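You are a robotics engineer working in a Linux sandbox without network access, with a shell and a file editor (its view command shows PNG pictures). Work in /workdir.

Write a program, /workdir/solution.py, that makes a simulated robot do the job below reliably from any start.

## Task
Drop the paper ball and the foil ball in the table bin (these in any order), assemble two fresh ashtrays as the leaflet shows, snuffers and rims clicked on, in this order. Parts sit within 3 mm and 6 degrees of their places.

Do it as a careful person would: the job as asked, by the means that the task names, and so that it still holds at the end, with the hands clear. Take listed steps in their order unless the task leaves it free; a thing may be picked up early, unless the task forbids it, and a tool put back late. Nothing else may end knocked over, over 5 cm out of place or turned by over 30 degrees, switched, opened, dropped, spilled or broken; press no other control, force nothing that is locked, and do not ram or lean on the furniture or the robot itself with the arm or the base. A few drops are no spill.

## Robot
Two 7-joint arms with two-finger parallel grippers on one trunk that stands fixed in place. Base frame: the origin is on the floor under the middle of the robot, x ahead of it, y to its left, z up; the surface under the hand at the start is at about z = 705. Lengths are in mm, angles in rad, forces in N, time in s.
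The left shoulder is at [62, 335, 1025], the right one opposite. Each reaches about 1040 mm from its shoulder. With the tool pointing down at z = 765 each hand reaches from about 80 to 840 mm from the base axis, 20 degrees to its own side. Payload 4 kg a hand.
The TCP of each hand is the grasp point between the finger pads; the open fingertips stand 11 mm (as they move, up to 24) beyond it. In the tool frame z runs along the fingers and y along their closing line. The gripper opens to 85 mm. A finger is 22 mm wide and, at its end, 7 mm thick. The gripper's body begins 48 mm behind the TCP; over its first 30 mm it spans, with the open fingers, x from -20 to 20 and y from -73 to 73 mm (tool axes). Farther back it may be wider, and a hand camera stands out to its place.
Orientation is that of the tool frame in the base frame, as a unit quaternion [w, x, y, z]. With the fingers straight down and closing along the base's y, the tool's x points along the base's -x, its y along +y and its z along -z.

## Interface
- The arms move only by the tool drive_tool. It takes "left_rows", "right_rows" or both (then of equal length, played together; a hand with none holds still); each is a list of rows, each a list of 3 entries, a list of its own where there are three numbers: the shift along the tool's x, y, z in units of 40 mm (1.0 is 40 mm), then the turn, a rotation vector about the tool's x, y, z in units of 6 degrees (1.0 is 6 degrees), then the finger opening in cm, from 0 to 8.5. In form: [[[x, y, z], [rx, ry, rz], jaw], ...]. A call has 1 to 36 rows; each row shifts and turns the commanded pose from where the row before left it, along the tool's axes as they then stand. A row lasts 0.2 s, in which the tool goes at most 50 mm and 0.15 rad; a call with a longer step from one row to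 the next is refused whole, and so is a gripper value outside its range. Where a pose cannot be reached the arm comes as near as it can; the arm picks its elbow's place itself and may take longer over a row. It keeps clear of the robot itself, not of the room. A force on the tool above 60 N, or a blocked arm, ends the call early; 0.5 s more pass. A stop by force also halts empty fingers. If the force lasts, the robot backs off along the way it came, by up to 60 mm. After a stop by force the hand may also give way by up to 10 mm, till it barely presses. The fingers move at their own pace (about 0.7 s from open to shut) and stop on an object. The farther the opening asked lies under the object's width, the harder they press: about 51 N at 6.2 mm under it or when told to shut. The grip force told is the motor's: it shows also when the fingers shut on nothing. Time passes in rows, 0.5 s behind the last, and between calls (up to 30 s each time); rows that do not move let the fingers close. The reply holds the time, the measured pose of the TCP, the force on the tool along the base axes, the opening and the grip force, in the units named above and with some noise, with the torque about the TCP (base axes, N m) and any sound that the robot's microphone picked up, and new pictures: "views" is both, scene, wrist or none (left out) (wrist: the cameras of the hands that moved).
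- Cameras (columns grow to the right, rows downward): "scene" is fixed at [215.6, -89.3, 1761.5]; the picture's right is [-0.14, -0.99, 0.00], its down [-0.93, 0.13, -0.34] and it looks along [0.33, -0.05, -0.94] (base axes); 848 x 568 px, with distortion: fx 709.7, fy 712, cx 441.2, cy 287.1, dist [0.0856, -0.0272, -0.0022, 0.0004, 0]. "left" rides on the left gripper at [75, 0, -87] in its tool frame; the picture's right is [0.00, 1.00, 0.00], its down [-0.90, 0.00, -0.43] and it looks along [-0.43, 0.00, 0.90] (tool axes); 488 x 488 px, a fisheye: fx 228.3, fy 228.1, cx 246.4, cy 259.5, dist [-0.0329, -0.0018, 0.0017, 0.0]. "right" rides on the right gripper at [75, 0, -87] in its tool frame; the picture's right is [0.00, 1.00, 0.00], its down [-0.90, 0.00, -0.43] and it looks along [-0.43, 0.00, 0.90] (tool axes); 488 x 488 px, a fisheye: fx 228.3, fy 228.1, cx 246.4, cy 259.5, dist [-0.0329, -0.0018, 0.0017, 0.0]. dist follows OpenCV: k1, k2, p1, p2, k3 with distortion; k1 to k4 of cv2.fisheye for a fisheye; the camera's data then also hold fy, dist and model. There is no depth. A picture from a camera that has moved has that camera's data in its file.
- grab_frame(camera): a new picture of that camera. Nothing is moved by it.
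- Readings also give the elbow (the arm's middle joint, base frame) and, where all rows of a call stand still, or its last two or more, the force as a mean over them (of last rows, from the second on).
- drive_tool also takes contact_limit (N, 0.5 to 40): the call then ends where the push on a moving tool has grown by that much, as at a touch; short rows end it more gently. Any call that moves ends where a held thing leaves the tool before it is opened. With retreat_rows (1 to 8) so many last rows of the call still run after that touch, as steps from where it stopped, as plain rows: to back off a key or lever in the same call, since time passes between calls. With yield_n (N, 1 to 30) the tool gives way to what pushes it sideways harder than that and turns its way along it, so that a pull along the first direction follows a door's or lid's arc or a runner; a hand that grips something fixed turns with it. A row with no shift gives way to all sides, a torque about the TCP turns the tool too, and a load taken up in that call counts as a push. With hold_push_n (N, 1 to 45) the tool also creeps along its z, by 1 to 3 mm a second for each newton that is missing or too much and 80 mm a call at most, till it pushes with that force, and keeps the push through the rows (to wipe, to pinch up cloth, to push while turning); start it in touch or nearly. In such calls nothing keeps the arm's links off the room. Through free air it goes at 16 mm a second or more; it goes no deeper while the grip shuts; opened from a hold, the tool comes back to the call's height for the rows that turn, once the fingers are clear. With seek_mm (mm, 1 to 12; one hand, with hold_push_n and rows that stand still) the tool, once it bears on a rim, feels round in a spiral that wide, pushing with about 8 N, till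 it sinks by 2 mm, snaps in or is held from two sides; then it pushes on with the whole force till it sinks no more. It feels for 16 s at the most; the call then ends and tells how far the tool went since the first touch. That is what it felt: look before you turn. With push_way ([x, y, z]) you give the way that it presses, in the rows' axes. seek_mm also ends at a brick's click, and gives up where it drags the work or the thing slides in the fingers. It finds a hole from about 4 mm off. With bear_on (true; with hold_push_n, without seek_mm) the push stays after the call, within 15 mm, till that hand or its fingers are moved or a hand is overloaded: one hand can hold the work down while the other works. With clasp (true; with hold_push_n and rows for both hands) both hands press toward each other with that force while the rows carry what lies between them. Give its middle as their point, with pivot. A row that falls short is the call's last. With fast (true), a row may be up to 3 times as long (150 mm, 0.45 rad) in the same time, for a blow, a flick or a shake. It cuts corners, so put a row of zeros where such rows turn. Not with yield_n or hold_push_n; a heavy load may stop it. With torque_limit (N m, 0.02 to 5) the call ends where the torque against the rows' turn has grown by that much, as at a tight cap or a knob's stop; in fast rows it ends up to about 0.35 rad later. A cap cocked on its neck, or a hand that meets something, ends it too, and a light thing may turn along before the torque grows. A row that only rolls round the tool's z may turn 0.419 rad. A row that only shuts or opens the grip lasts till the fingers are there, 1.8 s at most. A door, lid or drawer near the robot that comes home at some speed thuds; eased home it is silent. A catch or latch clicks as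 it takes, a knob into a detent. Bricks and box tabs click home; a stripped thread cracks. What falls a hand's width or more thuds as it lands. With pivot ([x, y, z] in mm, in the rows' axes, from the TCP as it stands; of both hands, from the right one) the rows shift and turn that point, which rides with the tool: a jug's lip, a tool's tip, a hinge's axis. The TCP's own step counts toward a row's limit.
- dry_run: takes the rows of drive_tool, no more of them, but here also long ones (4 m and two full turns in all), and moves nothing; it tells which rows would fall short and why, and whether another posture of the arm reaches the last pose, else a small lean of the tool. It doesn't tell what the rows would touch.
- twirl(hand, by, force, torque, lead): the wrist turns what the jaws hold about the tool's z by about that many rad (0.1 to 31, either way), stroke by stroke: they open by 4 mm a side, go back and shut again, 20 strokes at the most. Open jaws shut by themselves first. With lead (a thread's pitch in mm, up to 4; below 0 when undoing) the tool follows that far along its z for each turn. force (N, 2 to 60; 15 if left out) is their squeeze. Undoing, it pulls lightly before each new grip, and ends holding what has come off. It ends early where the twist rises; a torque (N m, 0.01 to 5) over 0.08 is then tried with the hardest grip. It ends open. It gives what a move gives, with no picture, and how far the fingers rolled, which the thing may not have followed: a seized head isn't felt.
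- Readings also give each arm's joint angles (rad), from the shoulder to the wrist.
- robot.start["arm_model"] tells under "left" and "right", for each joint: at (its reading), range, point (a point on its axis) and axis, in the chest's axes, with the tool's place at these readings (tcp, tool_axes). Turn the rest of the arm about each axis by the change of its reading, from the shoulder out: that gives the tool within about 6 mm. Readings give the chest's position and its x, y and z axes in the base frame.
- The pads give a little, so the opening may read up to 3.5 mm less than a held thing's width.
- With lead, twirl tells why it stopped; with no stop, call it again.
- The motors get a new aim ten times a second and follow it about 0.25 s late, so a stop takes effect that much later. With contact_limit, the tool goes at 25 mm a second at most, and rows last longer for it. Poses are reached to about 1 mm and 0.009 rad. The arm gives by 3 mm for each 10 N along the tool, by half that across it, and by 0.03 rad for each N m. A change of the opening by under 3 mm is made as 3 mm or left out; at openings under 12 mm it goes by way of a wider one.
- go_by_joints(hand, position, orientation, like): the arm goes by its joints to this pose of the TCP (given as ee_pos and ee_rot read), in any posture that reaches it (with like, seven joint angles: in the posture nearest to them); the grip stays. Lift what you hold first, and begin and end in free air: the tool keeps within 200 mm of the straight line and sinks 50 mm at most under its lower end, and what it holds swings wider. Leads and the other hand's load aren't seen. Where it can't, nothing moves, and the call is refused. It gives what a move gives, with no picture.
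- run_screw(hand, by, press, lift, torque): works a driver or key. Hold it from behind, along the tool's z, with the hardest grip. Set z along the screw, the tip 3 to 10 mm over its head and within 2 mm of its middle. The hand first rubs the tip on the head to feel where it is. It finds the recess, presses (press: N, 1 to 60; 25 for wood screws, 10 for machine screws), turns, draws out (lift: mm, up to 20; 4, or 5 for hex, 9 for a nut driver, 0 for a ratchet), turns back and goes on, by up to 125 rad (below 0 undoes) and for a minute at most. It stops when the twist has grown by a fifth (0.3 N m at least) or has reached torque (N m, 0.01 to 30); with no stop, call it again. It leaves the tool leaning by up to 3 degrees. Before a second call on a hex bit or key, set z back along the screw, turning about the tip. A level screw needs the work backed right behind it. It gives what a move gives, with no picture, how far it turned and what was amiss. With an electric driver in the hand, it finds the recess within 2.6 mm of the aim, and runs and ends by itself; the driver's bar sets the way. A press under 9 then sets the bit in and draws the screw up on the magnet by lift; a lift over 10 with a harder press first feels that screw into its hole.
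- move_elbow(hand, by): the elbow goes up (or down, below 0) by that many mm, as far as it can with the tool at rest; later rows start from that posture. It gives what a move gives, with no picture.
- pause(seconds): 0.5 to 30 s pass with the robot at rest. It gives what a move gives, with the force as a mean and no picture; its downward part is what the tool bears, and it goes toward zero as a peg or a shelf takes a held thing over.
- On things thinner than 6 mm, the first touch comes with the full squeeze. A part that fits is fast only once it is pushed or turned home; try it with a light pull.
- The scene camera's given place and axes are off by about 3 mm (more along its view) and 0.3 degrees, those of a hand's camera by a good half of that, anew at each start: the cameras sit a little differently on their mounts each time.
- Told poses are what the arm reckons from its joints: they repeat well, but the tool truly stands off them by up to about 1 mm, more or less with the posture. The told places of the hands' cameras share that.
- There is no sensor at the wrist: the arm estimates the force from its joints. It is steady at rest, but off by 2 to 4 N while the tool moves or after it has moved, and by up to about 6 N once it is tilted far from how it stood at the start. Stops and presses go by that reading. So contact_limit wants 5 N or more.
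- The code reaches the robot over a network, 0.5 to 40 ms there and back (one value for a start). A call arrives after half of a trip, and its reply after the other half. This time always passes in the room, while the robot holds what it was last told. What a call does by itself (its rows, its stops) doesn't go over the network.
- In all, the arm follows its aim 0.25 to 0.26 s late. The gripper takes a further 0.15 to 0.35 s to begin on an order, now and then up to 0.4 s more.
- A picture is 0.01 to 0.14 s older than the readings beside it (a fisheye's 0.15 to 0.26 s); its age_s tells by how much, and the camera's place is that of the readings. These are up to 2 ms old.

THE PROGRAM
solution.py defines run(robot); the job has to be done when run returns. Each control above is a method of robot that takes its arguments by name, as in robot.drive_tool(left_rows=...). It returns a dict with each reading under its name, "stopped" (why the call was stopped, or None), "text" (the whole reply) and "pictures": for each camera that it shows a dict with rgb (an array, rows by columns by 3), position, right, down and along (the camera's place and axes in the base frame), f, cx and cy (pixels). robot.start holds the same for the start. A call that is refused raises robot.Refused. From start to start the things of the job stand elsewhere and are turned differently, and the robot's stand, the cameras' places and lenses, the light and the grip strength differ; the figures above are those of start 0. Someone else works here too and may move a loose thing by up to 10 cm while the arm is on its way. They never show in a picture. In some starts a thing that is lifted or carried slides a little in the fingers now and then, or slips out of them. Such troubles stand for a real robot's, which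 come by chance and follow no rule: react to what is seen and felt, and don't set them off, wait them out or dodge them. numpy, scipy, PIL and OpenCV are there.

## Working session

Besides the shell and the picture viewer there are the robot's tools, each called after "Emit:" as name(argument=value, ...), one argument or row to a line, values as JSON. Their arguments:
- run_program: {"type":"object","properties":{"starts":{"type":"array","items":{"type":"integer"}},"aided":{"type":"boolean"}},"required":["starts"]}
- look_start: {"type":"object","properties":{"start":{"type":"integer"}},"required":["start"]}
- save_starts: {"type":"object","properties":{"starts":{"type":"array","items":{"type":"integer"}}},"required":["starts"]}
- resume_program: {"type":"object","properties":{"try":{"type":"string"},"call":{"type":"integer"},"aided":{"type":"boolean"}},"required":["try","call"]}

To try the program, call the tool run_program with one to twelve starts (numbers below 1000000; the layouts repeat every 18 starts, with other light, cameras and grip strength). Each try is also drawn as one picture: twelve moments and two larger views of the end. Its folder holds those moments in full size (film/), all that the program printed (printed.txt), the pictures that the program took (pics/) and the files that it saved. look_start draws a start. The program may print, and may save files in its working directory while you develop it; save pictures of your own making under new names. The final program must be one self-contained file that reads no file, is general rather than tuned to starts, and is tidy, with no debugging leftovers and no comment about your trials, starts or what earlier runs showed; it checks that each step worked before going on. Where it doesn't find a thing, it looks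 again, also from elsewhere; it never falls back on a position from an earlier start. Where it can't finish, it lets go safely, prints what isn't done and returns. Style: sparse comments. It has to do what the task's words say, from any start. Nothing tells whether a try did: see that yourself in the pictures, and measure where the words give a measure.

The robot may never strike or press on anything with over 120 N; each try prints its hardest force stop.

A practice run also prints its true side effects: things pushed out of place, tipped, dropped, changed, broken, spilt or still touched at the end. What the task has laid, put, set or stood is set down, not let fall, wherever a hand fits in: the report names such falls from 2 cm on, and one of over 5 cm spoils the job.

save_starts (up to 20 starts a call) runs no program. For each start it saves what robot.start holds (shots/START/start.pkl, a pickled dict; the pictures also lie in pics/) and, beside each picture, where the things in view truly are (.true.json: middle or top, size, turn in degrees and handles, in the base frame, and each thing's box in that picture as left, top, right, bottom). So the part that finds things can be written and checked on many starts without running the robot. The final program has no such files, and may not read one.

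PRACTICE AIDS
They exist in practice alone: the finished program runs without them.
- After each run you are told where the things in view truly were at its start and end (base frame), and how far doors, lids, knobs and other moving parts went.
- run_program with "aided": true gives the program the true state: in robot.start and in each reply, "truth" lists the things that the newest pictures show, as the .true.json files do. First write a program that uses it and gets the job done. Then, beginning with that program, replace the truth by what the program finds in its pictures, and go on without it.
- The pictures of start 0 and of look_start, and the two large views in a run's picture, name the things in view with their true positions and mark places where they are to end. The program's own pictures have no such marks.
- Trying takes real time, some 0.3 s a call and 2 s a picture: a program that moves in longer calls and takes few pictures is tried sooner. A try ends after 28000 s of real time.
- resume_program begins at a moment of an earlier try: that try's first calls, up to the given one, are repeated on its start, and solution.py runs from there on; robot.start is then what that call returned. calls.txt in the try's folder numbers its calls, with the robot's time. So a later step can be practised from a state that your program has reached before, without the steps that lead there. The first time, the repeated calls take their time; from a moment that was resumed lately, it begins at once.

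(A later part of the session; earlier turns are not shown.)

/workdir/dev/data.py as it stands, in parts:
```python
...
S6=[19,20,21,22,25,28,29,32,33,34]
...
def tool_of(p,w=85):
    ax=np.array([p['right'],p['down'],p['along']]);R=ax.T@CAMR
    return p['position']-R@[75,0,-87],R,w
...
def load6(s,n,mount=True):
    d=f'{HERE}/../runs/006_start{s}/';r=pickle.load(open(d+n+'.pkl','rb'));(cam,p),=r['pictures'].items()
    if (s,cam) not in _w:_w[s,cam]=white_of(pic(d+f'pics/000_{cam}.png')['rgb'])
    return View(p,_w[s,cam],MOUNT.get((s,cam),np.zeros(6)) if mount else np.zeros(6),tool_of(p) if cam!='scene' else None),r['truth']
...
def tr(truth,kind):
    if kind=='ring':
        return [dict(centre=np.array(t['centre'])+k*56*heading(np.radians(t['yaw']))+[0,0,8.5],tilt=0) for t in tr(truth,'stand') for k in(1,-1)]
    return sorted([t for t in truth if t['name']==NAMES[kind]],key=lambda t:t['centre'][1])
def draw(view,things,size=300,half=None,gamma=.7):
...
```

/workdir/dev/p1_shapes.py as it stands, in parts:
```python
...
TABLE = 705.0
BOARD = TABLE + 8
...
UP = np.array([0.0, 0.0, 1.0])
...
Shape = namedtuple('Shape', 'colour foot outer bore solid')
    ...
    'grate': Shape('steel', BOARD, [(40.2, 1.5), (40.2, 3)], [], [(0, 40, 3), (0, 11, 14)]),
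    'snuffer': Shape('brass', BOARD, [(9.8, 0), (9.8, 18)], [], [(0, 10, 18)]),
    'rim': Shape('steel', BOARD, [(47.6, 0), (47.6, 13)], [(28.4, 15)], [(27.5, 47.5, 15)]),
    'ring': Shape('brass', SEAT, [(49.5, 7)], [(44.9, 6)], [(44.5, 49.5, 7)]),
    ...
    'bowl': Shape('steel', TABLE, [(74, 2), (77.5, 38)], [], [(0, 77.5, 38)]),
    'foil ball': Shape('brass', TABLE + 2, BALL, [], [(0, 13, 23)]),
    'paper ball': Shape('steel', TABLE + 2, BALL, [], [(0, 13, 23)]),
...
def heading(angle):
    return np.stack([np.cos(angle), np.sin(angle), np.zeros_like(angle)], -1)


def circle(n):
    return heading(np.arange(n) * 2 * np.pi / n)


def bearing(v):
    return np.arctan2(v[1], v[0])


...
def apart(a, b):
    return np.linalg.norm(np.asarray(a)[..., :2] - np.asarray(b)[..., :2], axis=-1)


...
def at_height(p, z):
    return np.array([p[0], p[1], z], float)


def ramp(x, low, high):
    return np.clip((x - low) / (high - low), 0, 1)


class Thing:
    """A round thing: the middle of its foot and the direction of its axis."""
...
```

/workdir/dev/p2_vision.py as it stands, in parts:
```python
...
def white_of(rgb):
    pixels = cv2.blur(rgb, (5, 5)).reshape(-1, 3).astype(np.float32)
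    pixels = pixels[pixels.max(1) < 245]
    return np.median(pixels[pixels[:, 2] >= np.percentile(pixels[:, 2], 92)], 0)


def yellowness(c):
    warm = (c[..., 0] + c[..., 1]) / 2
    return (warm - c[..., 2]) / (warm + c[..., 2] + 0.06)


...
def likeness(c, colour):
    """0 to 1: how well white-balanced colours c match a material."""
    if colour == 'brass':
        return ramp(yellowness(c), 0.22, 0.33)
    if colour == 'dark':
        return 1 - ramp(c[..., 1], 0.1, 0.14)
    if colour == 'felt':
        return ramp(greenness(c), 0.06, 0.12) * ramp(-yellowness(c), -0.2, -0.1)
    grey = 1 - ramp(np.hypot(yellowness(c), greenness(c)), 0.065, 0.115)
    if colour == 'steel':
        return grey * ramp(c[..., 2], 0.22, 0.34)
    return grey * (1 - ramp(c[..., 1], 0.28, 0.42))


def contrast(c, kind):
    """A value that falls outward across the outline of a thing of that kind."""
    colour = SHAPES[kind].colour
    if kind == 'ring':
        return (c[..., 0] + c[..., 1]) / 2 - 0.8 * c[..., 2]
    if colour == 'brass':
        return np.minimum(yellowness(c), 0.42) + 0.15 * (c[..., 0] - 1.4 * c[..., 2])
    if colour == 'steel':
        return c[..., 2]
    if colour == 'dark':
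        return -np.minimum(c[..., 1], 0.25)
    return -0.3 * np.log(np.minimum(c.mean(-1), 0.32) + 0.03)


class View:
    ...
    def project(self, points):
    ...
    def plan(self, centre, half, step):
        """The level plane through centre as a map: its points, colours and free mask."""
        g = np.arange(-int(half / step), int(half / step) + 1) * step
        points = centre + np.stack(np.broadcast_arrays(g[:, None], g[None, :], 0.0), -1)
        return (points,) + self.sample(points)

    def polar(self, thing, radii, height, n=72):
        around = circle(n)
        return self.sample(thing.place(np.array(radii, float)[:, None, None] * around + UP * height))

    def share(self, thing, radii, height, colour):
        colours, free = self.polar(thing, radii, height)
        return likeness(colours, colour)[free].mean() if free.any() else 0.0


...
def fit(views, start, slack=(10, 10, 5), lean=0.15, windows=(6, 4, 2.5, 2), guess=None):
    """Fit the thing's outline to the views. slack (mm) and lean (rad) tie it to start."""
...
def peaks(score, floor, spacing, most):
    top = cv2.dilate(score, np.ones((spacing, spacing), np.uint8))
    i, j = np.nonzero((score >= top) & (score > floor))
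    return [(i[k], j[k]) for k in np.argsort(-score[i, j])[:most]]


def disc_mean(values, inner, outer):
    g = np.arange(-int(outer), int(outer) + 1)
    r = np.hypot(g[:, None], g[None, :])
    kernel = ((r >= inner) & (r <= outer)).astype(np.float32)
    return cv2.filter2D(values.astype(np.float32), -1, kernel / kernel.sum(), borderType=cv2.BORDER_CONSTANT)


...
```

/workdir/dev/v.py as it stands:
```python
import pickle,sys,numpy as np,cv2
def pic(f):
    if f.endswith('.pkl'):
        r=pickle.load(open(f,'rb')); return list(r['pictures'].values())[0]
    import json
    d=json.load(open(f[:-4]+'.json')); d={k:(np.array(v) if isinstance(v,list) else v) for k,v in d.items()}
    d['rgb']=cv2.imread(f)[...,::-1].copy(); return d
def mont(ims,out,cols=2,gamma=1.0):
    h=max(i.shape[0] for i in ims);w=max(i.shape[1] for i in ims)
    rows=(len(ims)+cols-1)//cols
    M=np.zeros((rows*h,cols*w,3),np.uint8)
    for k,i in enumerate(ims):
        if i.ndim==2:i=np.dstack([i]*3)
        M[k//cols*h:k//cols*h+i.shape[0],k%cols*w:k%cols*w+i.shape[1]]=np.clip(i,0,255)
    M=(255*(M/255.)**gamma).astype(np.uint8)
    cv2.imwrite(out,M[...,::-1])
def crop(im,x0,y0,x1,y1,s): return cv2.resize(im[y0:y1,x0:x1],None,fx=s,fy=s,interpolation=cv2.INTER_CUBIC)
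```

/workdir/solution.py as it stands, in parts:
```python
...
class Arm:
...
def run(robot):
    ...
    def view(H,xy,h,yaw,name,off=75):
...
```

View /workdir/view/b.png

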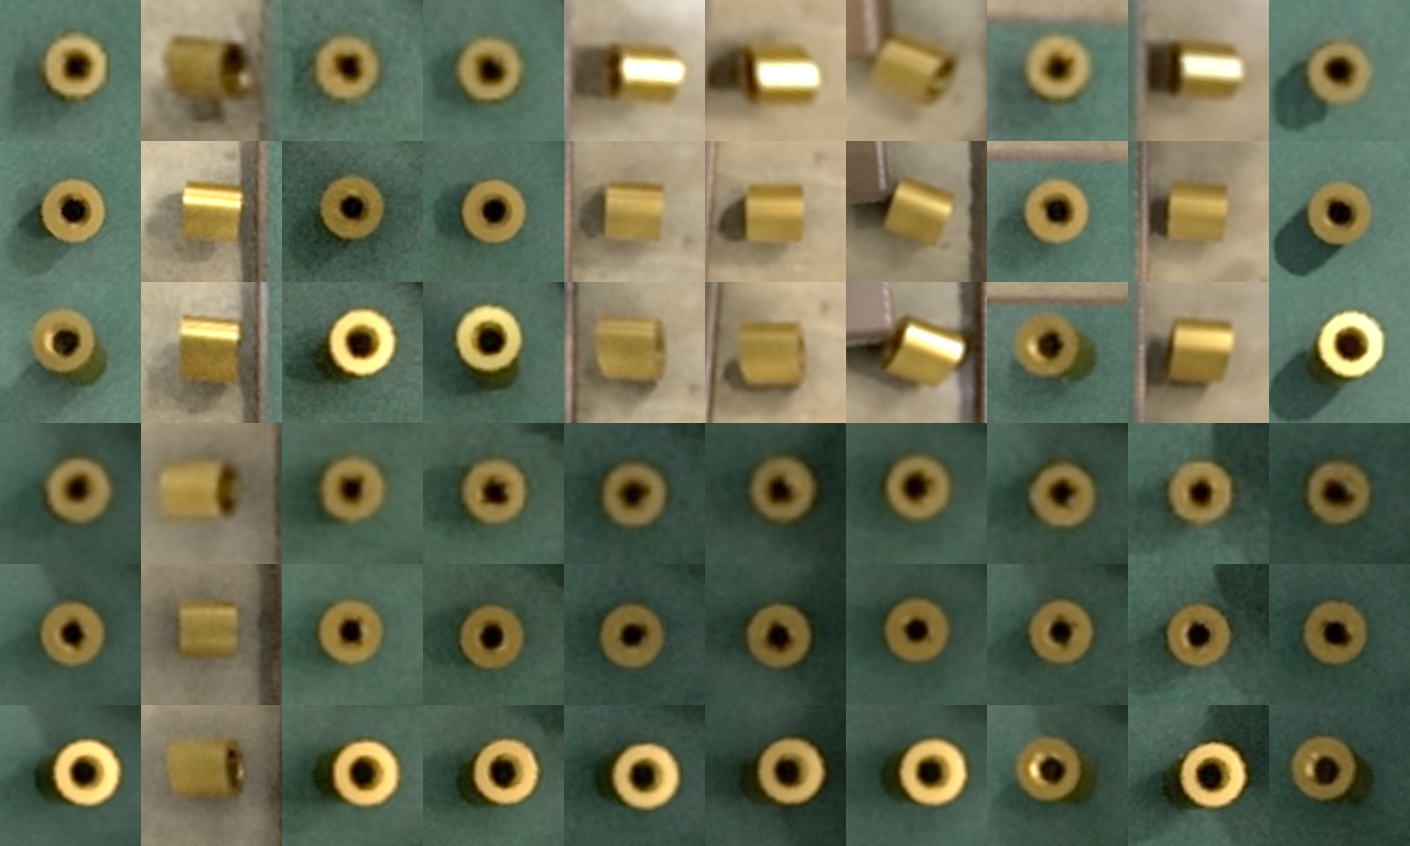

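```bash
cd /workdir/dev; cat > t_a.py <<'E'
from data import *
ims=[]
d='../runs/003_start0/'
for n in ('top0','top1','bot0'):
    r=pickle.load(open(d+f'snuf_{n}.pkl','rb'));(cam,p),=r['pictures'].items()
    v=View(p,white_of(pic(d+f'pics/000_{cam}.png')['rgb']),tool=tool_of(p))
    q=min(tr(r['truth'],'snuffer'),key=lambda q:apart(q['centre'],v.position));print(q,v.position-q['centre'])
    u,w=v.project(np.array(q['centre'])).astype(int)
    ims.append(crop((np.clip(v.image*.9,0,1)**.7*255),u-30,w-30,u+30,w+30,5))
d='../runs/005_start0/'
for n in ('snuffer_held',):
    r=pickle.load(open(d+f'{n}.pkl','rb'));(cam,p),=r['pictures'].items()
    v=View(p,white_of(pic(d+f'pics/000_{cam}.png')['rgb']),tool=tool_of(p))
    q=min(tr(r['truth'],'snuffer'),key=lambda q:apart(q['centre'],v.position));print(q,v.position-q['centre'])
    u,w=v.project(np.array(q['centre'])).astype(int)
    ims.append(crop((np.clip(v.image*.9,0,1)**.7*255),u-30,w-30,u+30,w+30,5))
mont(ims,'../view/b.png',4)
ims=[]
for n in ('held','over','done'):
  for k in ('steel dish','liner','grate','snuffer','rim'):
    r=pickle.load(open(d+f'{k}_{n}.pkl','rb'));(cam,p),=r['pictures'].items()
    v=View(p,white_of(pic(d+f'pics/000_{cam}.png')['rgb']),tool=tool_of(p))
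    ims.append(crop((np.clip(v.image*.8,0,1)**.7*255),74,130,414,430,.9))
mont(ims,'../view/a.png',5)
E
python3 t_a.py
```

```text
{'name': 'brass snuffer', 'centre': [517.0, -513.0, 714.0], 'size': [20.0, 19.0, 18.0], 'yaw': -4.0, 'tilt': 90, 'foot_top_z': [705.0, 724.0]} [ -0.9 -96.9 108.5]
{'name': 'brass snuffer', 'centre': [517.0, -513.0, 714.0], 'size': [20.0, 19.0, 18.0], 'yaw': -4.0, 'tilt': 90, 'foot_top_z': [705.0, 724.0]} [  -0.4 -117.    77.8]
{'name': 'brass snuffer', 'centre': [517.0, -513.0, 714.0], 'size': [20.0, 19.0, 18.0], 'yaw': -4.0, 'tilt': 90, 'foot_top_z': [705.0, 724.0]} [  0.   98.6 118.7]
{'name': 'brass snuffer', 'centre': [514.0, 87.0, 797.0], 'size': [20.0, 19.0, 18.0], 'yaw': 89.0, 'tilt': 1, 'foot_top_z': [788.0, 806.0]} [  0.4  75.5 108.2]
```

View /workdir/view/b.png

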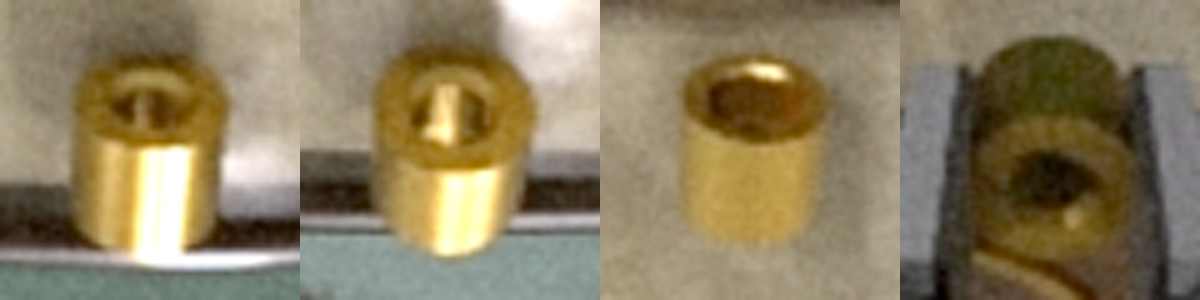

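View /workdir/view/a.png

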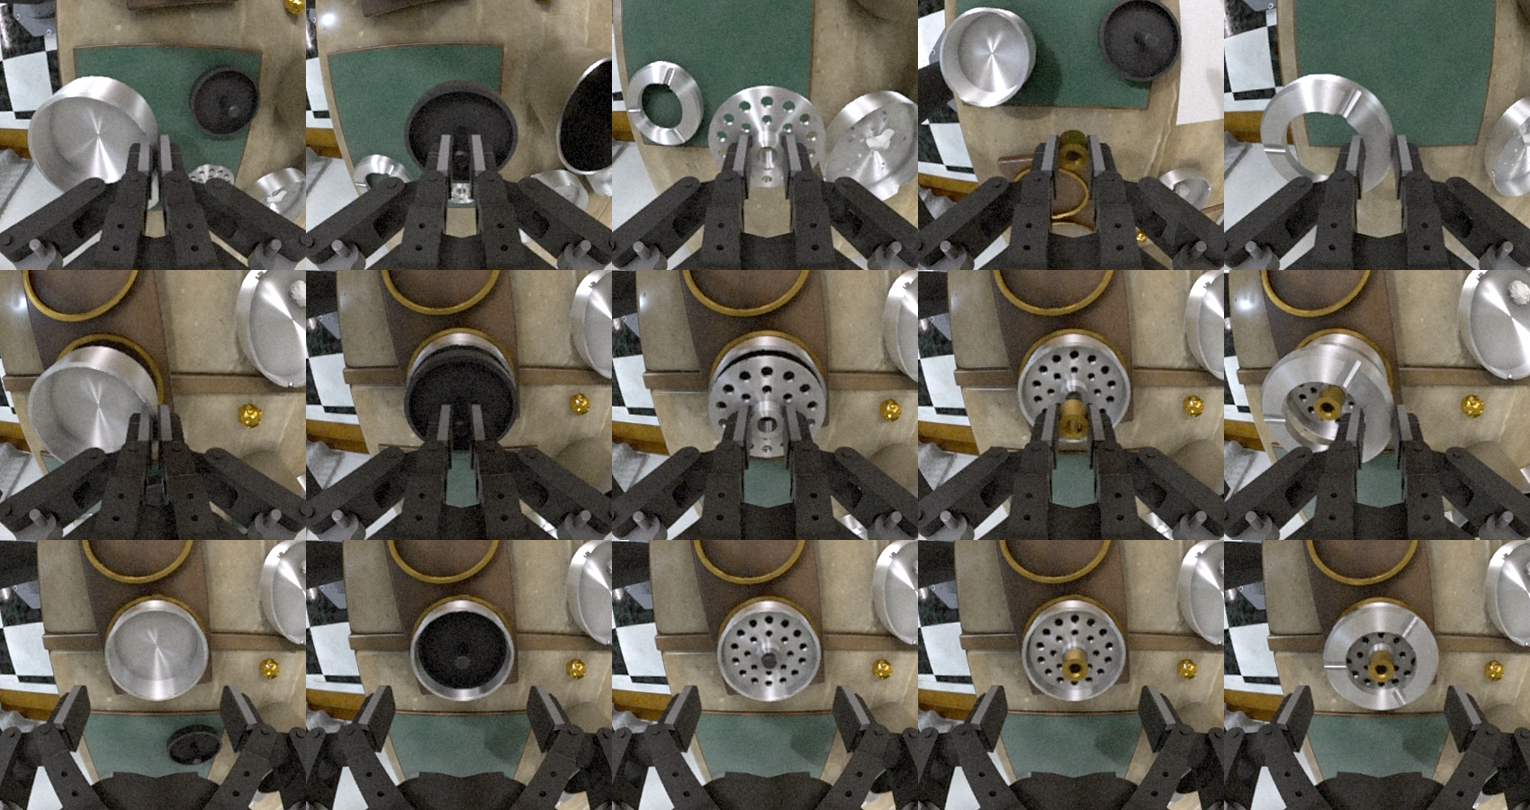

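```bash
cd /workdir/dev; python3 - <<'E'
s=open('p1_shapes.py').read()
s=s.replace("""    'snuffer': Shape('brass', BOARD, [(9.8, 0), (9.8, 18)], [], [(0, 10, 18)]),
""","""    'snuffer': Shape('brass', BOARD, [(9.8, 18)], [], [(0, 9.8, 18)]),
    'lying snuffer': Shape('gold', TABLE, [(9.8, 0), (9.8, 18)], [], [(0, 9.8, 18)]),
""")
s=s.replace("'foil ball': Shape('brass'","'foil ball': Shape('gold'")
open('p1_shapes.py','w').write(s)
s=open('p2_vision.py').read()
s=s.replace("""    if colour == 'brass':
        return ramp(yellowness(c), 0.22, 0.33)""","""    if colour in ('brass', 'gold'):
        return ramp(yellowness(c), 0.24, 0.34)""")
s=s.replace("""    if kind == 'ring':
        return (c[..., 0] + c[..., 1]) / 2 - 0.8 * c[..., 2]
    if colour == 'brass':""","""    if colour == 'brass':
        return (c[..., 0] + c[..., 1]) / 2 - 0.8 * c[..., 2]
    if colour == 'gold':""")
s+='''

def stripes(value, weight):
    """How much a map is striped (0 to 1), and the bearing along which the stripes run."""
    gx, gy = np.gradient(cv2.GaussianBlur(value, (0, 0), 1.2))
    slope = gx + 1j * gy
    total = (weight * slope ** 2 / (np.abs(slope) + 1e-6) ** 0.5).sum()
    return abs(total) / ((weight * np.abs(slope) ** 1.5).sum() + 1e-9), np.angle(-total) / 2


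def gold_thing(view, point):
    """Tell what a small golden blob is."""
    ray = (point - view.position) / (point - view.position)[2]

    def fitted(kind, z, height, axis=UP):
        start = Thing(kind, point + ray * (z - point[2]) - axis * height, axis)
        return fit([view], start, (6, 6, 1), 0.01, (5, 3, 2))

    ball = fitted('foil ball', TABLE + 13, 11.5)
    cap = fitted('snuffer', BOARD + 18, 18)
    hole, face = (np.median(view.polar(cap, r, 18, 24)[0][..., 0]) for r in ([1, 2, 3], [7.5, 8.5]))
    points, colours, free = view.plan(point, 9, 0.5)
    striped, angle = stripes(np.log(colours.mean(-1) + 0.1), free * (apart(points, point) < 6.5))
    wide = view.share(ball, [11], 11.5, 'gold')
    return ball, cap, fitted('lying snuffer', TABLE + 11, 9, heading(angle)), (hole / face, striped, wide)


def find_gold(view, centre, half):
    points, colours, free = view.plan(at_height(centre, TABLE + 16), half + 20, 1.5)
    gold = likeness(colours, 'gold') * free
    gold = np.maximum(gold, cv2.morphologyEx(gold, cv2.MORPH_CLOSE, np.ones((7, 7))) * (colours[..., 0] > 0.9))
    score = disc_mean(gold, 0, 7.5) - 1.5 * disc_mean(gold, 12, 15)
    return [(points[i, j], score[i, j]) for i, j in peaks(score, 0.3, 15, 6)]


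def find_paper(view, centre, half):
    points, colours, free = view.plan(at_height(centre, TABLE + 16), half + 20, 1.0)
    light = np.log(colours.mean(-1) + 0.1)
    gx, gy = np.gradient(cv2.GaussianBlur(light, (0, 0), 0.9))
    (xx, xy), (_, yy) = np.gradient(gx), np.gradient(gy)
    crumple = np.log(np.abs(np.abs(xx + yy) - np.hypot(xx - yy, 2 * xy)) + 0.003)
    score = disc_mean(crumple, 0, 12) - disc_mean(crumple, 15, 20)
    score *= ramp(disc_mean(likeness(colours, 'steel') * free, 0, 11), 0.6, 0.9)
    return [(points[i, j], score[i, j]) for i, j in peaks(score, 0.2, 21, 6)]
'''
open('p2_vision.py','w').write(s)
E
cat > t_a.py <<'E'
from data import *
import collections
ims=[];st=collections.defaultdict(list)
for s in S6:
  for n in ('survey_left','survey_mid','survey_right','snuffer_top_left','snuffer_top_right','foil_top_right','paper_top_right','paper_obl_right'):
    v,t=load6(s,n);h=(v.position[2]-705)*.75
    G=[(q,'lying' if q['tilt']>45 else 'up') for q in tr(t,'snuffer')]+[(q,'foil') for q in tr(t,'foil ball')]
    f=find_gold(v,v.position,h)
    for p,sc in f:
        q,k=min(G,key=lambda g:apart(g[0]['centre'],p))
        if apart(q['centre'],p)>12: k='FP';ims.append(draw(v,[Thing('foil ball',p-UP*11)],120,25))
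        b,c,l,ft=gold_thing(v,p)
        near=apart(p,v.position)<30
        e=({'foil':b,'up':c,'lying':l,'FP':b}[k].middle-q['centre'])[:2]
        st[k,near].append((sc,)+ft+(b.score,c.score,l.score,np.linalg.norm(e)))
        if k=='lying' and near: print(np.degrees(bearing(l.axis)),q['yaw'])
    for q,k in G:
        if apart(q['centre'],v.position)<h and not any(apart(p,q['centre'])<12 for p,_ in f): print('miss',s,n,k)
    for p,sc in find_paper(v,v.position,h):
        Q=tr(t,'paper ball');e=apart(Q[0]['centre'],p) if Q else 99
        if e<8: st['paper',n[:9]].append((sc,e))
        elif not any(apart(p,q['centre'])<55 for k in('dish','grate','rim') for q in tr(t,k)):
            st['paperFP',n[:9]].append((sc,))
            if sc>.45: ims.append(draw(v,[Thing('foil ball',p-UP*11)],120,25))
for k in sorted(st): a=np.array(st[k]);print(k,len(a),'\n  ',a.min(0),np.median(a,0),a.max(0))
mont(ims[:48],'../view/b.png',12)
E
python3 t_a.py
```

```text
83.87982687270514 175.0
88.73832131775303 0.0
81.20095450854022 177.0
87.14120139432148 0.0
68.1398502120429 160.0
83.5949843948722 -5.0
('FP', np.False_) 289 
   [0.3  0.25 0.05 0.14 0.   0.   0.   4.1 ] [  0.41   0.91   0.89   0.53   0.3    0.2    0.38 165.66] [  1.     1.65   0.98   1.     0.72   0.62   0.85 414.4 ]
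('foil', np.False_) 45 
   [0.68 0.8  0.01 0.8  0.42 0.3  0.2  0.14] [1.   1.08 0.29 1.   0.7  0.57 0.45 1.35] [1.   2.57 0.69 1.   0.93 0.82 0.8  8.62]
('foil', np.True_) 14 
   [0.75 0.85 0.03 0.82 0.42 0.33 0.12 0.41] [1.   1.02 0.34 0.95 0.61 0.57 0.31 1.13] [1.   1.23 0.59 1.   0.75 0.65 0.45 4.11]
('lying', np.False_) 9 
   [0.67 0.95 0.14 0.53 0.3  0.38 0.38 0.85] [0.9  1.11 0.3  0.77 0.53 0.5  0.57 2.82] [0.97 2.77 0.84 0.87 0.78 0.85 0.7  4.62]
('lying', np.True_) 6 
   [0.88 0.97 0.8  0.44 0.2  0.38 0.6  0.38] [0.89 1.13 0.95 0.53 0.25 0.46 0.69 0.56] [0.91 1.23 0.97 0.58 0.3  0.53 0.75 2.2 ]
('paper', 'foil_top_') 9 
   [0.64 0.71] [0.8  3.12] [1.07 7.13]
('paper', 'paper_obl') 3 
   [0.75 1.32] [0.81 6.41] [0.89 7.29]
('paper', 'paper_top') 10 
   [0.45 0.44] [0.76 2.05] [0.92 5.07]
('paper', 'survey_mi') 9 
   [0.62 0.9 ] [0.75 2.04] [0.92 7.14]
('paperFP', 'foil_top_') 51 
   [0.25] [0.48] [1.01]
('paperFP', 'paper_obl') 55 
   [0.21] [0.4] [0.85]
('paperFP', 'paper_top') 50 
   [0.25] [0.48] [0.77]
('paperFP', 'snuffer_t') 17 
   [0.26] [0.51] [0.9]
('paperFP', 'survey_le') 10 
   [0.63] [0.73] [0.85]
('paperFP', 'survey_mi') 47 
   [0.43] [0.57] [0.96]
('paperFP', 'survey_ri') 8 
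   [0.53] [0.67] [0.81]
('up', np.False_) 19 
   [0.36 0.08 0.03 0.28 0.62 0.   0.35 0.65] [0.84 0.41 0.47 0.72 0.8  1.   0.5  1.81] [ 0.95  1.14  0.63  0.98  1.    1.    0.7  18.89]
('up', np.True_) 22 
   [0.61 0.02 0.01 0.09 0.4  1.   0.25 0.05] [0.85 0.05 0.15 0.56 0.61 1.   0.38 1.07] [0.91 0.11 0.24 0.88 1.   1.   0.57 2.02]
```

View /workdir/view/b.png

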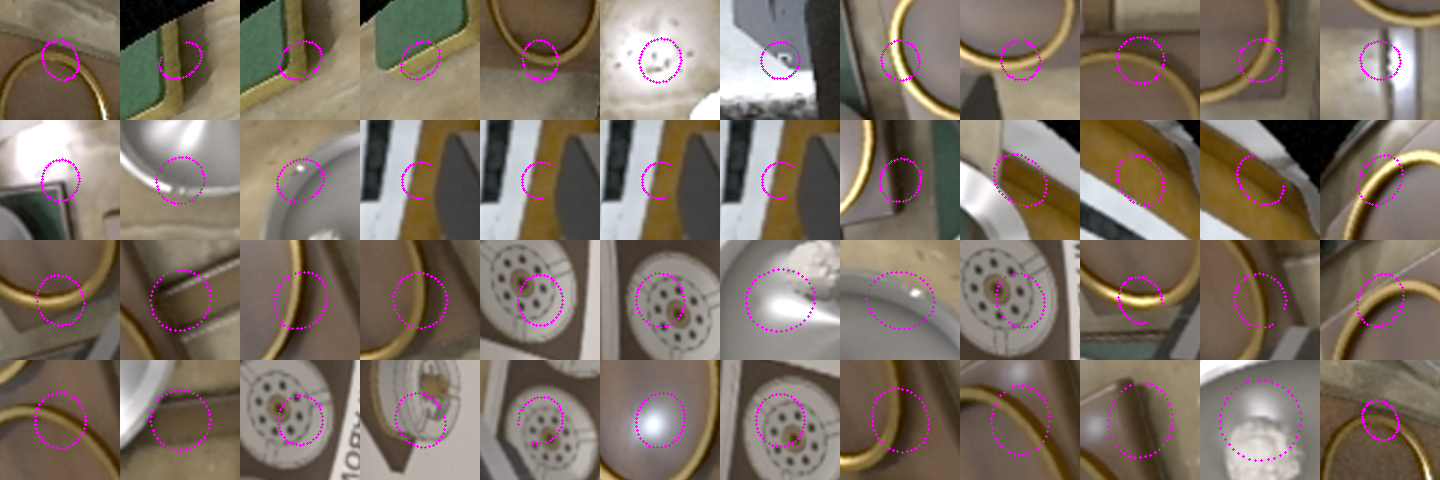

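```bash
cd /workdir/dev; python3 - <<'E'
s=open('p2_vision.py').read()
s=s[:s.index("def find_gold(")]
s+='''def around_cells(values, radius, n):
    """The map as seen from n cells round each cell."""
    return np.stack([np.roll(values, np.round(-radius * way[:2]).astype(int), (0, 1)) for way in circle(n)])


def find_gold(view, centre, half):
    points, colours, free = view.plan(at_height(centre, TABLE + 16), half + 20, 1.5)
    gold = likeness(colours, 'gold') * free
    gold = np.maximum(gold, cv2.morphologyEx(gold, cv2.MORPH_CLOSE, np.ones((7, 7))) * (colours[..., 0] > 0.9))
    beyond = around_cells(disc_mean(gold, 0, 3), 14, 24)
    beyond = np.max([np.minimum(beyond, np.roll(beyond, k, 0)) for k in (9, 10, 11, 12)], (0, 1))
    score = disc_mean(gold, 0, 7.5) * 0.9 + disc_mean(gold, 0, 10) * 0.1 - beyond
    return [(points[i, j], score[i, j]) for i, j in peaks(score, 0.3, 15, 6)]


def find_paper(view, centre, half):
    points, colours, free = view.plan(at_height(centre, TABLE + 16), half + 20, 1.0)
    light = np.log(colours.mean(-1) + 0.1)
    fine = light - cv2.GaussianBlur(light, (0, 0), 1.5)
    fine = np.abs(cv2.GaussianBlur(fine, (0, 0), 0.6))
    crumple = np.minimum(np.log(cv2.blur(fine, (3, 3)) + 0.004), np.log(CAP))
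    inside = around_cells(disc_mean(crumple, 0, 3.5), 9, 10)
    outside = around_cells(disc_mean(crumple, 0, 3), 19, 16)
    score = (inside.min(0) + inside.mean(0)) / 2 - outside.mean(0)
    score *= ramp(disc_mean(likeness(colours, 'steel') * free, 0, 11), 0.6, 0.9)
    return [(points[i, j], score[i, j]) for i, j in peaks(score, 0.1, 21, 6)]
CAP=0.025
'''
open('p2_vision.py','w').write(s)
E
sed -i "s/if sc>.45/if sc>.33/; /q\['yaw'\])/d" t_a.py; python3 t_a.py
```

```text
('FP', np.False_) 280 
   [0.3  0.25 0.07 0.14 0.   0.   0.   4.1 ] [  0.53   0.92   0.83   0.54   0.3    0.2    0.35 173.55] [  0.99   2.16   0.99   1.     0.72   0.65   0.73 419.09]
('foil', np.False_) 30 
   [0.65 0.81 0.01 0.8  0.45 0.38 0.2  0.2 ] [0.97 1.01 0.26 0.98 0.71 0.57 0.41 1.44] [0.99 2.57 0.61 1.   0.93 0.82 0.8  8.68]
('foil', np.True_) 11 
   [0.93 0.85 0.03 0.82 0.28 0.33 0.17 0.51] [0.97 1.02 0.34 0.93 0.6  0.53 0.3  1.15] [0.98 1.23 0.55 1.   0.75 0.65 0.45 4.14]
('lying', np.False_) 9 
   [0.49 0.95 0.14 0.53 0.25 0.38 0.38 0.85] [0.9  1.11 0.34 0.74 0.47 0.47 0.53 3.46] [0.94 2.77 0.96 0.86 0.7  0.85 0.9  5.2 ]
('lying', np.True_) 6 
   [0.85 0.97 0.84 0.46 0.2  0.38 0.6  0.38] [0.85 1.13 0.95 0.51 0.24 0.46 0.71 0.61] [0.87 1.23 0.96 0.58 0.3  0.53 0.85 1.72]
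('paper', 'foil_top_') 9 
   [0.32 0.82] [0.48 3.54] [0.5  5.94]
('paper', 'paper_obl') 10 
   [0.37 1.03] [0.5  2.78] [0.74 4.99]
('paper', 'paper_top') 7 
   [0.24 0.34] [0.34 2.57] [0.51 6.68]
('paper', 'survey_mi') 9 
   [0.33 1.05] [0.47 3.05] [0.55 5.49]
('paperFP', 'foil_top_') 51 
   [0.14] [0.33] [0.79]
('paperFP', 'paper_obl') 48 
   [0.11] [0.21] [0.65]
('paperFP', 'paper_top') 53 
   [0.13] [0.33] [0.72]
('paperFP', 'snuffer_t') 46 
   [0.17] [0.28] [0.7]
('paperFP', 'survey_le') 15 
   [0.2] [0.35] [0.56]
('paperFP', 'survey_mi') 30 
   [0.26] [0.38] [0.76]
('paperFP', 'survey_ri') 37 
   [0.17] [0.27] [0.47]
('up', np.False_) 20 
   [0.35 0.08 0.03 0.28 0.62 0.   0.35 0.65] [0.8  0.42 0.56 0.73 0.8  1.   0.53 1.94] [ 0.93  1.14  0.7   0.98  1.    1.    0.75 18.89]
('up', np.True_) 22 
   [0.58 0.02 0.01 0.09 0.4  1.   0.25 0.05] [0.81 0.05 0.15 0.56 0.61 1.   0.38 1.07] [0.88 0.11 0.24 0.88 1.   1.   0.57 2.02]
```

View /workdir/view/b.png

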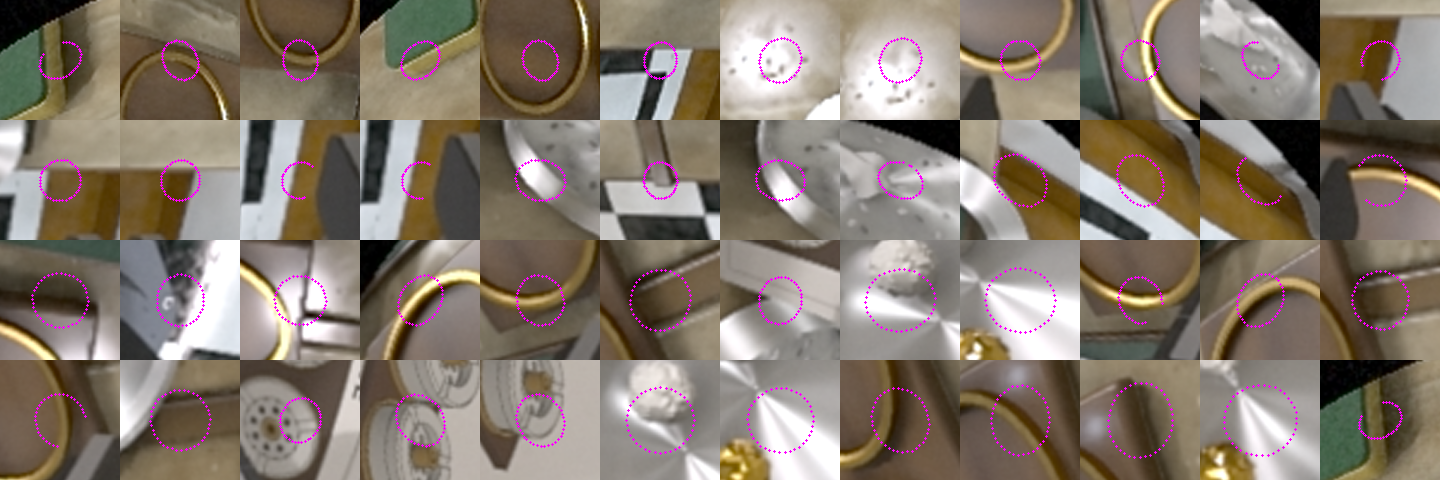

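```bash
cd /workdir/dev; python3 - <<'E'
s=open('p2_vision.py').read()
s=s[:s.index("def find_gold(")]
s+='''def find_gold(view, centre, half):
    points, colours, free = view.plan(at_height(centre, TABLE + 16), half + 20, 1.5)
    gold = ramp(yellowness(colours), 0.3, 0.4)
    gold = np.maximum(gold, cv2.morphologyEx(gold, cv2.MORPH_CLOSE, np.ones((9, 9))) * (colours[..., 0] > 0.8))
    inside = around_cells(disc_mean(gold * free, 0, 2), 4.6, 8)
    beyond = np.sort(around_cells(disc_mean(np.maximum(gold, ~free), 0, 1.5), 14, 16), 0)
    score = (inside.min(0) + inside.mean(0)) / 2 + 0.1 * disc_mean(gold, 0, 10) - beyond[-4:].mean(0)
    return [(points[i, j], score[i, j]) for i, j in peaks(score, 0.4, 15, 6)]


def find_paper(view, centre, half):
    points, colours, free = view.plan(at_height(centre, TABLE + 16), half + 20, 1.0)
    light = np.log(colours.mean(-1) + 0.1)
    gx, gy = np.gradient(cv2.GaussianBlur(light, (0, 0), P[0]) - cv2.GaussianBlur(light, (0, 0), P[1]))
    grain = (gx + 1j * gy) ** 2 / (gx * gx + gy * gy + P[2] ** 2)
    ways = np.exp(-4j * np.pi * np.arange(12) / 12)[:, None, None]
    arcs = (around_cells(disc_mean(grain.real, 0, P[3]) + 1j * disc_mean(grain.imag, 0, P[3]), 13, 12) * ways).real
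    score = np.sort(arcs, 0)[:P[4]].mean(0)
    score *= ramp(disc_mean(likeness(colours, 'steel') * free, 0, 11), 0.6, 0.9)
    return [(points[i, j], score[i, j]) for i, j in peaks(score, 0.02, 21, 6)]
P=[0.9,3,0.005,3,8]
'''
open('p2_vision.py','w').write(s)
E
sed -i "s/if sc>.33/if sc>.2/" t_a.py; python3 t_a.py
```

```text
miss 28 paper_top_right foil
miss 32 paper_obl_right foil
('foil', np.False_) 32 
   [0.67 0.81 0.   0.8  0.45 0.23 0.17 0.18] [1.06 1.04 0.26 0.99 0.75 0.55 0.41 1.42] [1.09 2.57 0.58 1.   0.93 0.78 0.8  8.66]
('foil', np.True_) 14 
   [1.   0.85 0.03 0.82 0.42 0.33 0.17 0.49] [1.07 1.02 0.34 0.92 0.61 0.56 0.29 1.13] [1.08 1.23 0.46 1.   0.75 0.65 0.4  4.11]
('lying', np.False_) 9 
   [0.81 0.95 0.16 0.53 0.3  0.4  0.38 0.77] [0.93 1.12 0.35 0.77 0.53 0.5  0.6  1.69] [1.   2.76 0.97 0.87 0.8  0.85 0.93 4.38]
('lying', np.True_) 6 
   [0.82 0.97 0.84 0.46 0.2  0.38 0.6  0.38] [0.88 1.13 0.94 0.5  0.25 0.46 0.74 0.74] [0.95 1.23 0.97 0.58 0.3  0.53 0.85 1.72]
('paper', 'foil_top_') 10 
   [0.23 1.5 ] [0.34 2.36] [0.49 6.04]
('paper', 'paper_obl') 10 
   [0.25 0.93] [0.34 1.79] [0.51 2.72]
('paper', 'paper_top') 10 
   [0.25 0.43] [0.37 1.81] [0.44 4.05]
('paper', 'survey_mi') 10 
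   [0.36 0.62] [0.45 2.84] [0.48 6.82]
('paperFP', 'foil_top_') 48 
   [0.07] [0.13] [0.27]
('paperFP', 'paper_obl') 50 
   [0.07] [0.11] [0.2]
('paperFP', 'paper_top') 50 
   [0.07] [0.13] [0.29]
('paperFP', 'snuffer_t') 32 
   [0.09] [0.21] [0.39]
('paperFP', 'survey_le') 25 
   [0.17] [0.25] [0.38]
('paperFP', 'survey_mi') 22 
   [0.13] [0.2] [0.32]
('paperFP', 'survey_ri') 13 
   [0.21] [0.24] [0.38]
('up', np.False_) 15 
   [0.46 0.08 0.03 0.29 0.65 1.   0.35 0.64] [0.69 0.38 0.53 0.59 0.8  1.   0.53 1.71] [0.83 0.53 0.73 0.91 1.   1.   0.8  2.92]
('up', np.True_) 22 
   [0.44 0.02 0.01 0.13 0.4  1.   0.25 0.05] [0.89 0.05 0.14 0.56 0.61 1.   0.38 1.07] [0.99 0.11 0.24 0.88 1.   1.   0.62 2.02]
```

View /workdir/view/b.png

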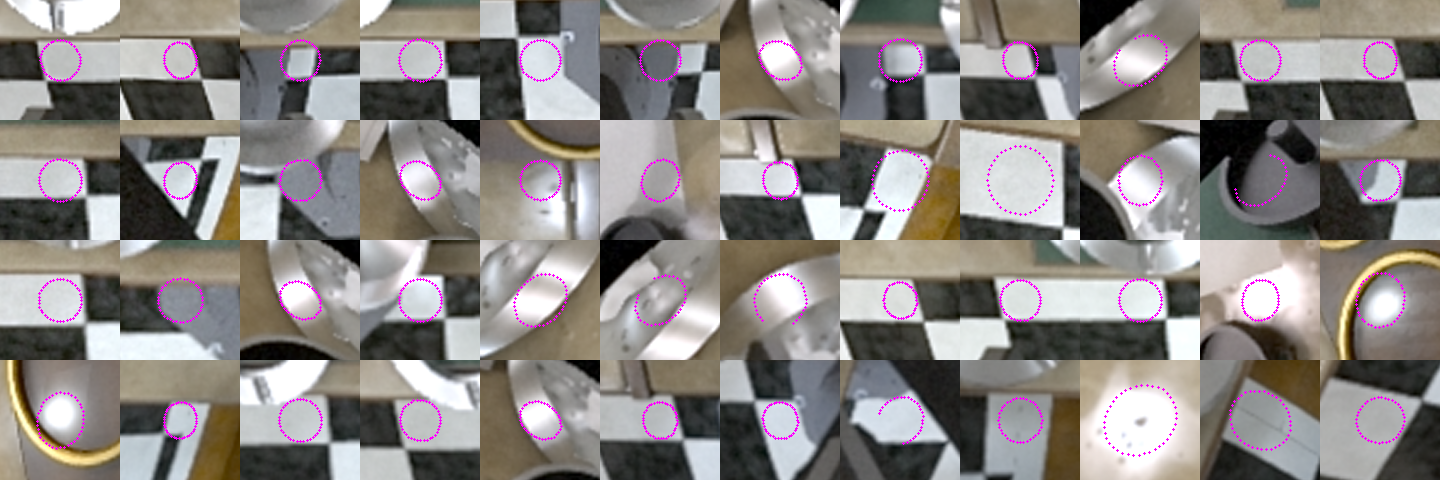

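```bash
cd /workdir/dev; python3 - <<'E'
s=open('p2_vision.py').read()
s=s[:s.index("    return [(points[i, j], score[i, j]) for i, j in peaks(score, 0.02")]
s+='''    (xx, xy), (_, yy) = np.gradient(gx), np.gradient(gy)
    crumple = np.log(np.abs(np.abs(xx + yy) - np.hypot(xx - yy, 2 * xy)) + 0.001)
    crumple = disc_mean(crumple, 0, 9)
    out=disc_mean(np.log(np.abs(np.abs(xx + yy) - np.hypot(xx - yy, 2 * xy)) + 0.001),17,24)
    return [(points[i, j], score[i, j],crumple[i,j],crumple[i,j]-out[i,j]) for i, j in peaks(score, 0.15, 21, 6)]
P=[0.9,3,0.005,3,8]
'''
open('p2_vision.py','w').write(s)
E
cat > t_b.py <<'E'
from data import *
im=np.zeros((400,800,3),np.uint8)+255;ims=[]
for s in S6:
  for n in ('survey_left','survey_mid','survey_right','snuffer_top_left','snuffer_top_right','foil_top_right','paper_top_right','paper_obl_right'):
    v,t=load6(s,n);h=(v.position[2]-705)*.75
    for p,sc,a,b in find_paper(v,v.position,h):
        Q=tr(t,'paper ball');e=apart(Q[0]['centre'],p) if Q else 99
        col=(0,160,0) if e<8 else (0,0,255) if any(apart(p,q['centre'])<55 for k in('dish','grate','rim') for q in tr(t,k)) else (0,0,0) if any(apart(p,q['centre'])<55 for q in tr(t,'tray')) else (255,0,0)
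        cv2.circle(im,(int(sc*700),int(-(a+3.5)*100)),3,col,-1);cv2.circle(im,(400+int(sc*700),int(200-b*100)),3,col,-1)
mont([im],'../view/b.png',1)
E
python3 t_b.py
```

```text
(no output)
```

View /workdir/view/b.png

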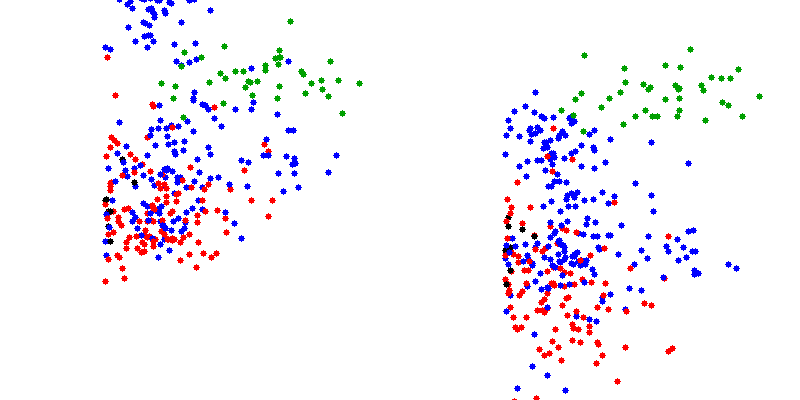

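```bash
cd /workdir/dev; cat > t_b.py <<'E'
from data import *
import collections
st=collections.defaultdict(list)
for s in S6:
  for n in ('survey_left','survey_mid','survey_right','snuffer_top_left','snuffer_top_right','snuffer_obl_left','snuffer_obl_right','foil_top_right','foil_obl_right'):
    v,t=load6(s,n);h=(v.position[2]-705)*.75
    G=[(q,'lying' if q['tilt']>45 else 'up') for q in tr(t,'snuffer')]+[(q,'foil') for q in tr(t,'foil ball')]
    for p,sc in find_gold(v,v.position,h):
        q,k=min(G,key=lambda g:apart(g[0]['centre'],p))
        pts,c,f=v.plan(p,9,.5);m=apart(pts,p)<9
        c=c[m];st[k].append((np.median(yellowness(c)),np.percentile(yellowness(c),80),np.median(c[:,2]/(c[:,0]+.01)),sc))
for k in st: a=np.array(st[k]);print(k,len(a),a.min(0),np.median(a,0),a.max(0))
E
python3 t_b.py; grep -n -i "heard\|stop " ../runs/005_start0/printed.txt | cut -c1-260 | grep -v "stop  {}" | head -12
```

```text
up 51 [0.36 0.46 0.16 0.44] [0.43 0.53 0.3  0.86] [0.56 0.72 0.38 1.05]
foil 38 [0.5  0.64 0.09 0.81] [0.61 0.73 0.17 1.07] [0.7  0.81 0.27 1.09]
lying 19 [0.39 0.49 0.22 0.81] [0.48 0.54 0.27 0.92] [0.54 0.63 0.36 1.  ]
6:touch t 32.9 p [ 544.1 -144.2  762.9] dp [-0.2  -0.68  8.6 ] dR [-0.16  0.    0.08] F [-1.2, 0.9, 2.3] M [-0.2, -0.13, 0.03] w 4.1 47.7 stop stopped in row 16 (right hand): the force on the tool change {}
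19:touch t 56.1 p [ 502.7 -144.7  771.2] dp [ 0.5  -0.78  8.8 ] dR [-0.16  0.    0.  ] F [-1.4, 0.5, 1.0] M [-0.18, -0.2, 0.08] w 11.9 50.9 stop stopped in row 21 (right hand): the force on the tool change {}
32:touch t 79.8 p [ 502.7 -144.1  769.7] dp [ 0.1  -0.18  7.3 ] dR [-0.08 -0.24 -0.08] F [-1.5, 0.1, 1.9] M [0.08, -0.36, 0.05] w 20.7 42.1 stop stopped in row 16 (right hand): the force on the tool change {}
45:touch t 102.0 p [ 501.3 -144.6  786.1] dp [-0.5  -0.08 14.2 ] dR [ 0.24 -0.08  0.  ] F [-0.2, 0.3, 1.8] M [0.06, -0.09, 0.1] w 18.7 42.0 stop stopped in row 11 (right hand): the force on the tool change {}
55:touch t 116.1 p [ 503.  -143.9  798.2] dp [0.  0.1 4.4] dR [-0.1   0.06  0.1 ] F [-2.2, 1.1, 2.3] M [-0.05, -0.32, -0.1] w 0.0 1.3 stop stopped in row 13 (right hand): the force on the tool change {}
62:tips25 t 122.9 p [ 503.7 -143.2  796.7] dp [0.7 0.8 2.9] dR [0.   0.   0.25] F [-7.0, -1.4, 23.6] M [-0.04, -0.27, 0.03] w 0.0 22.8 stop  {'heard': 'snap'}
78:touch t 149.3 p [ 539.4 -144.4  781.9] dp [-0.4   0.02 10.1 ] dR [ 0.32 -0.    0.16] F [-1.4, 1.6, 2.1] M [-0.17, -0.2, 0.08] w 20.4 45.2 stop stopped in row 15 (right hand): the force on the tool change {}
88:touch t 163.3 p [ 502.4 -144.3  781.9] dp [ 0.4 -0.3  4.4] dR [ 0.  0. -0.] F [0.5, -0.6, 3.2] M [0.17, 0.14, -0.06] w 68.0 0.2 stop stopped in row 12 (right hand): the force on the tool change {}
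97:tips30 t 170.9 p [ 503.8 -143.4  780.4] dp [1.8 0.6 2.9] dR [-0.1   0.06  0.1 ] F [-4.9, -2.6, 30.8] M [-0.06, 0.49, -0.06] w 68.0 13.3 stop  {'heard': 'snap'}
```

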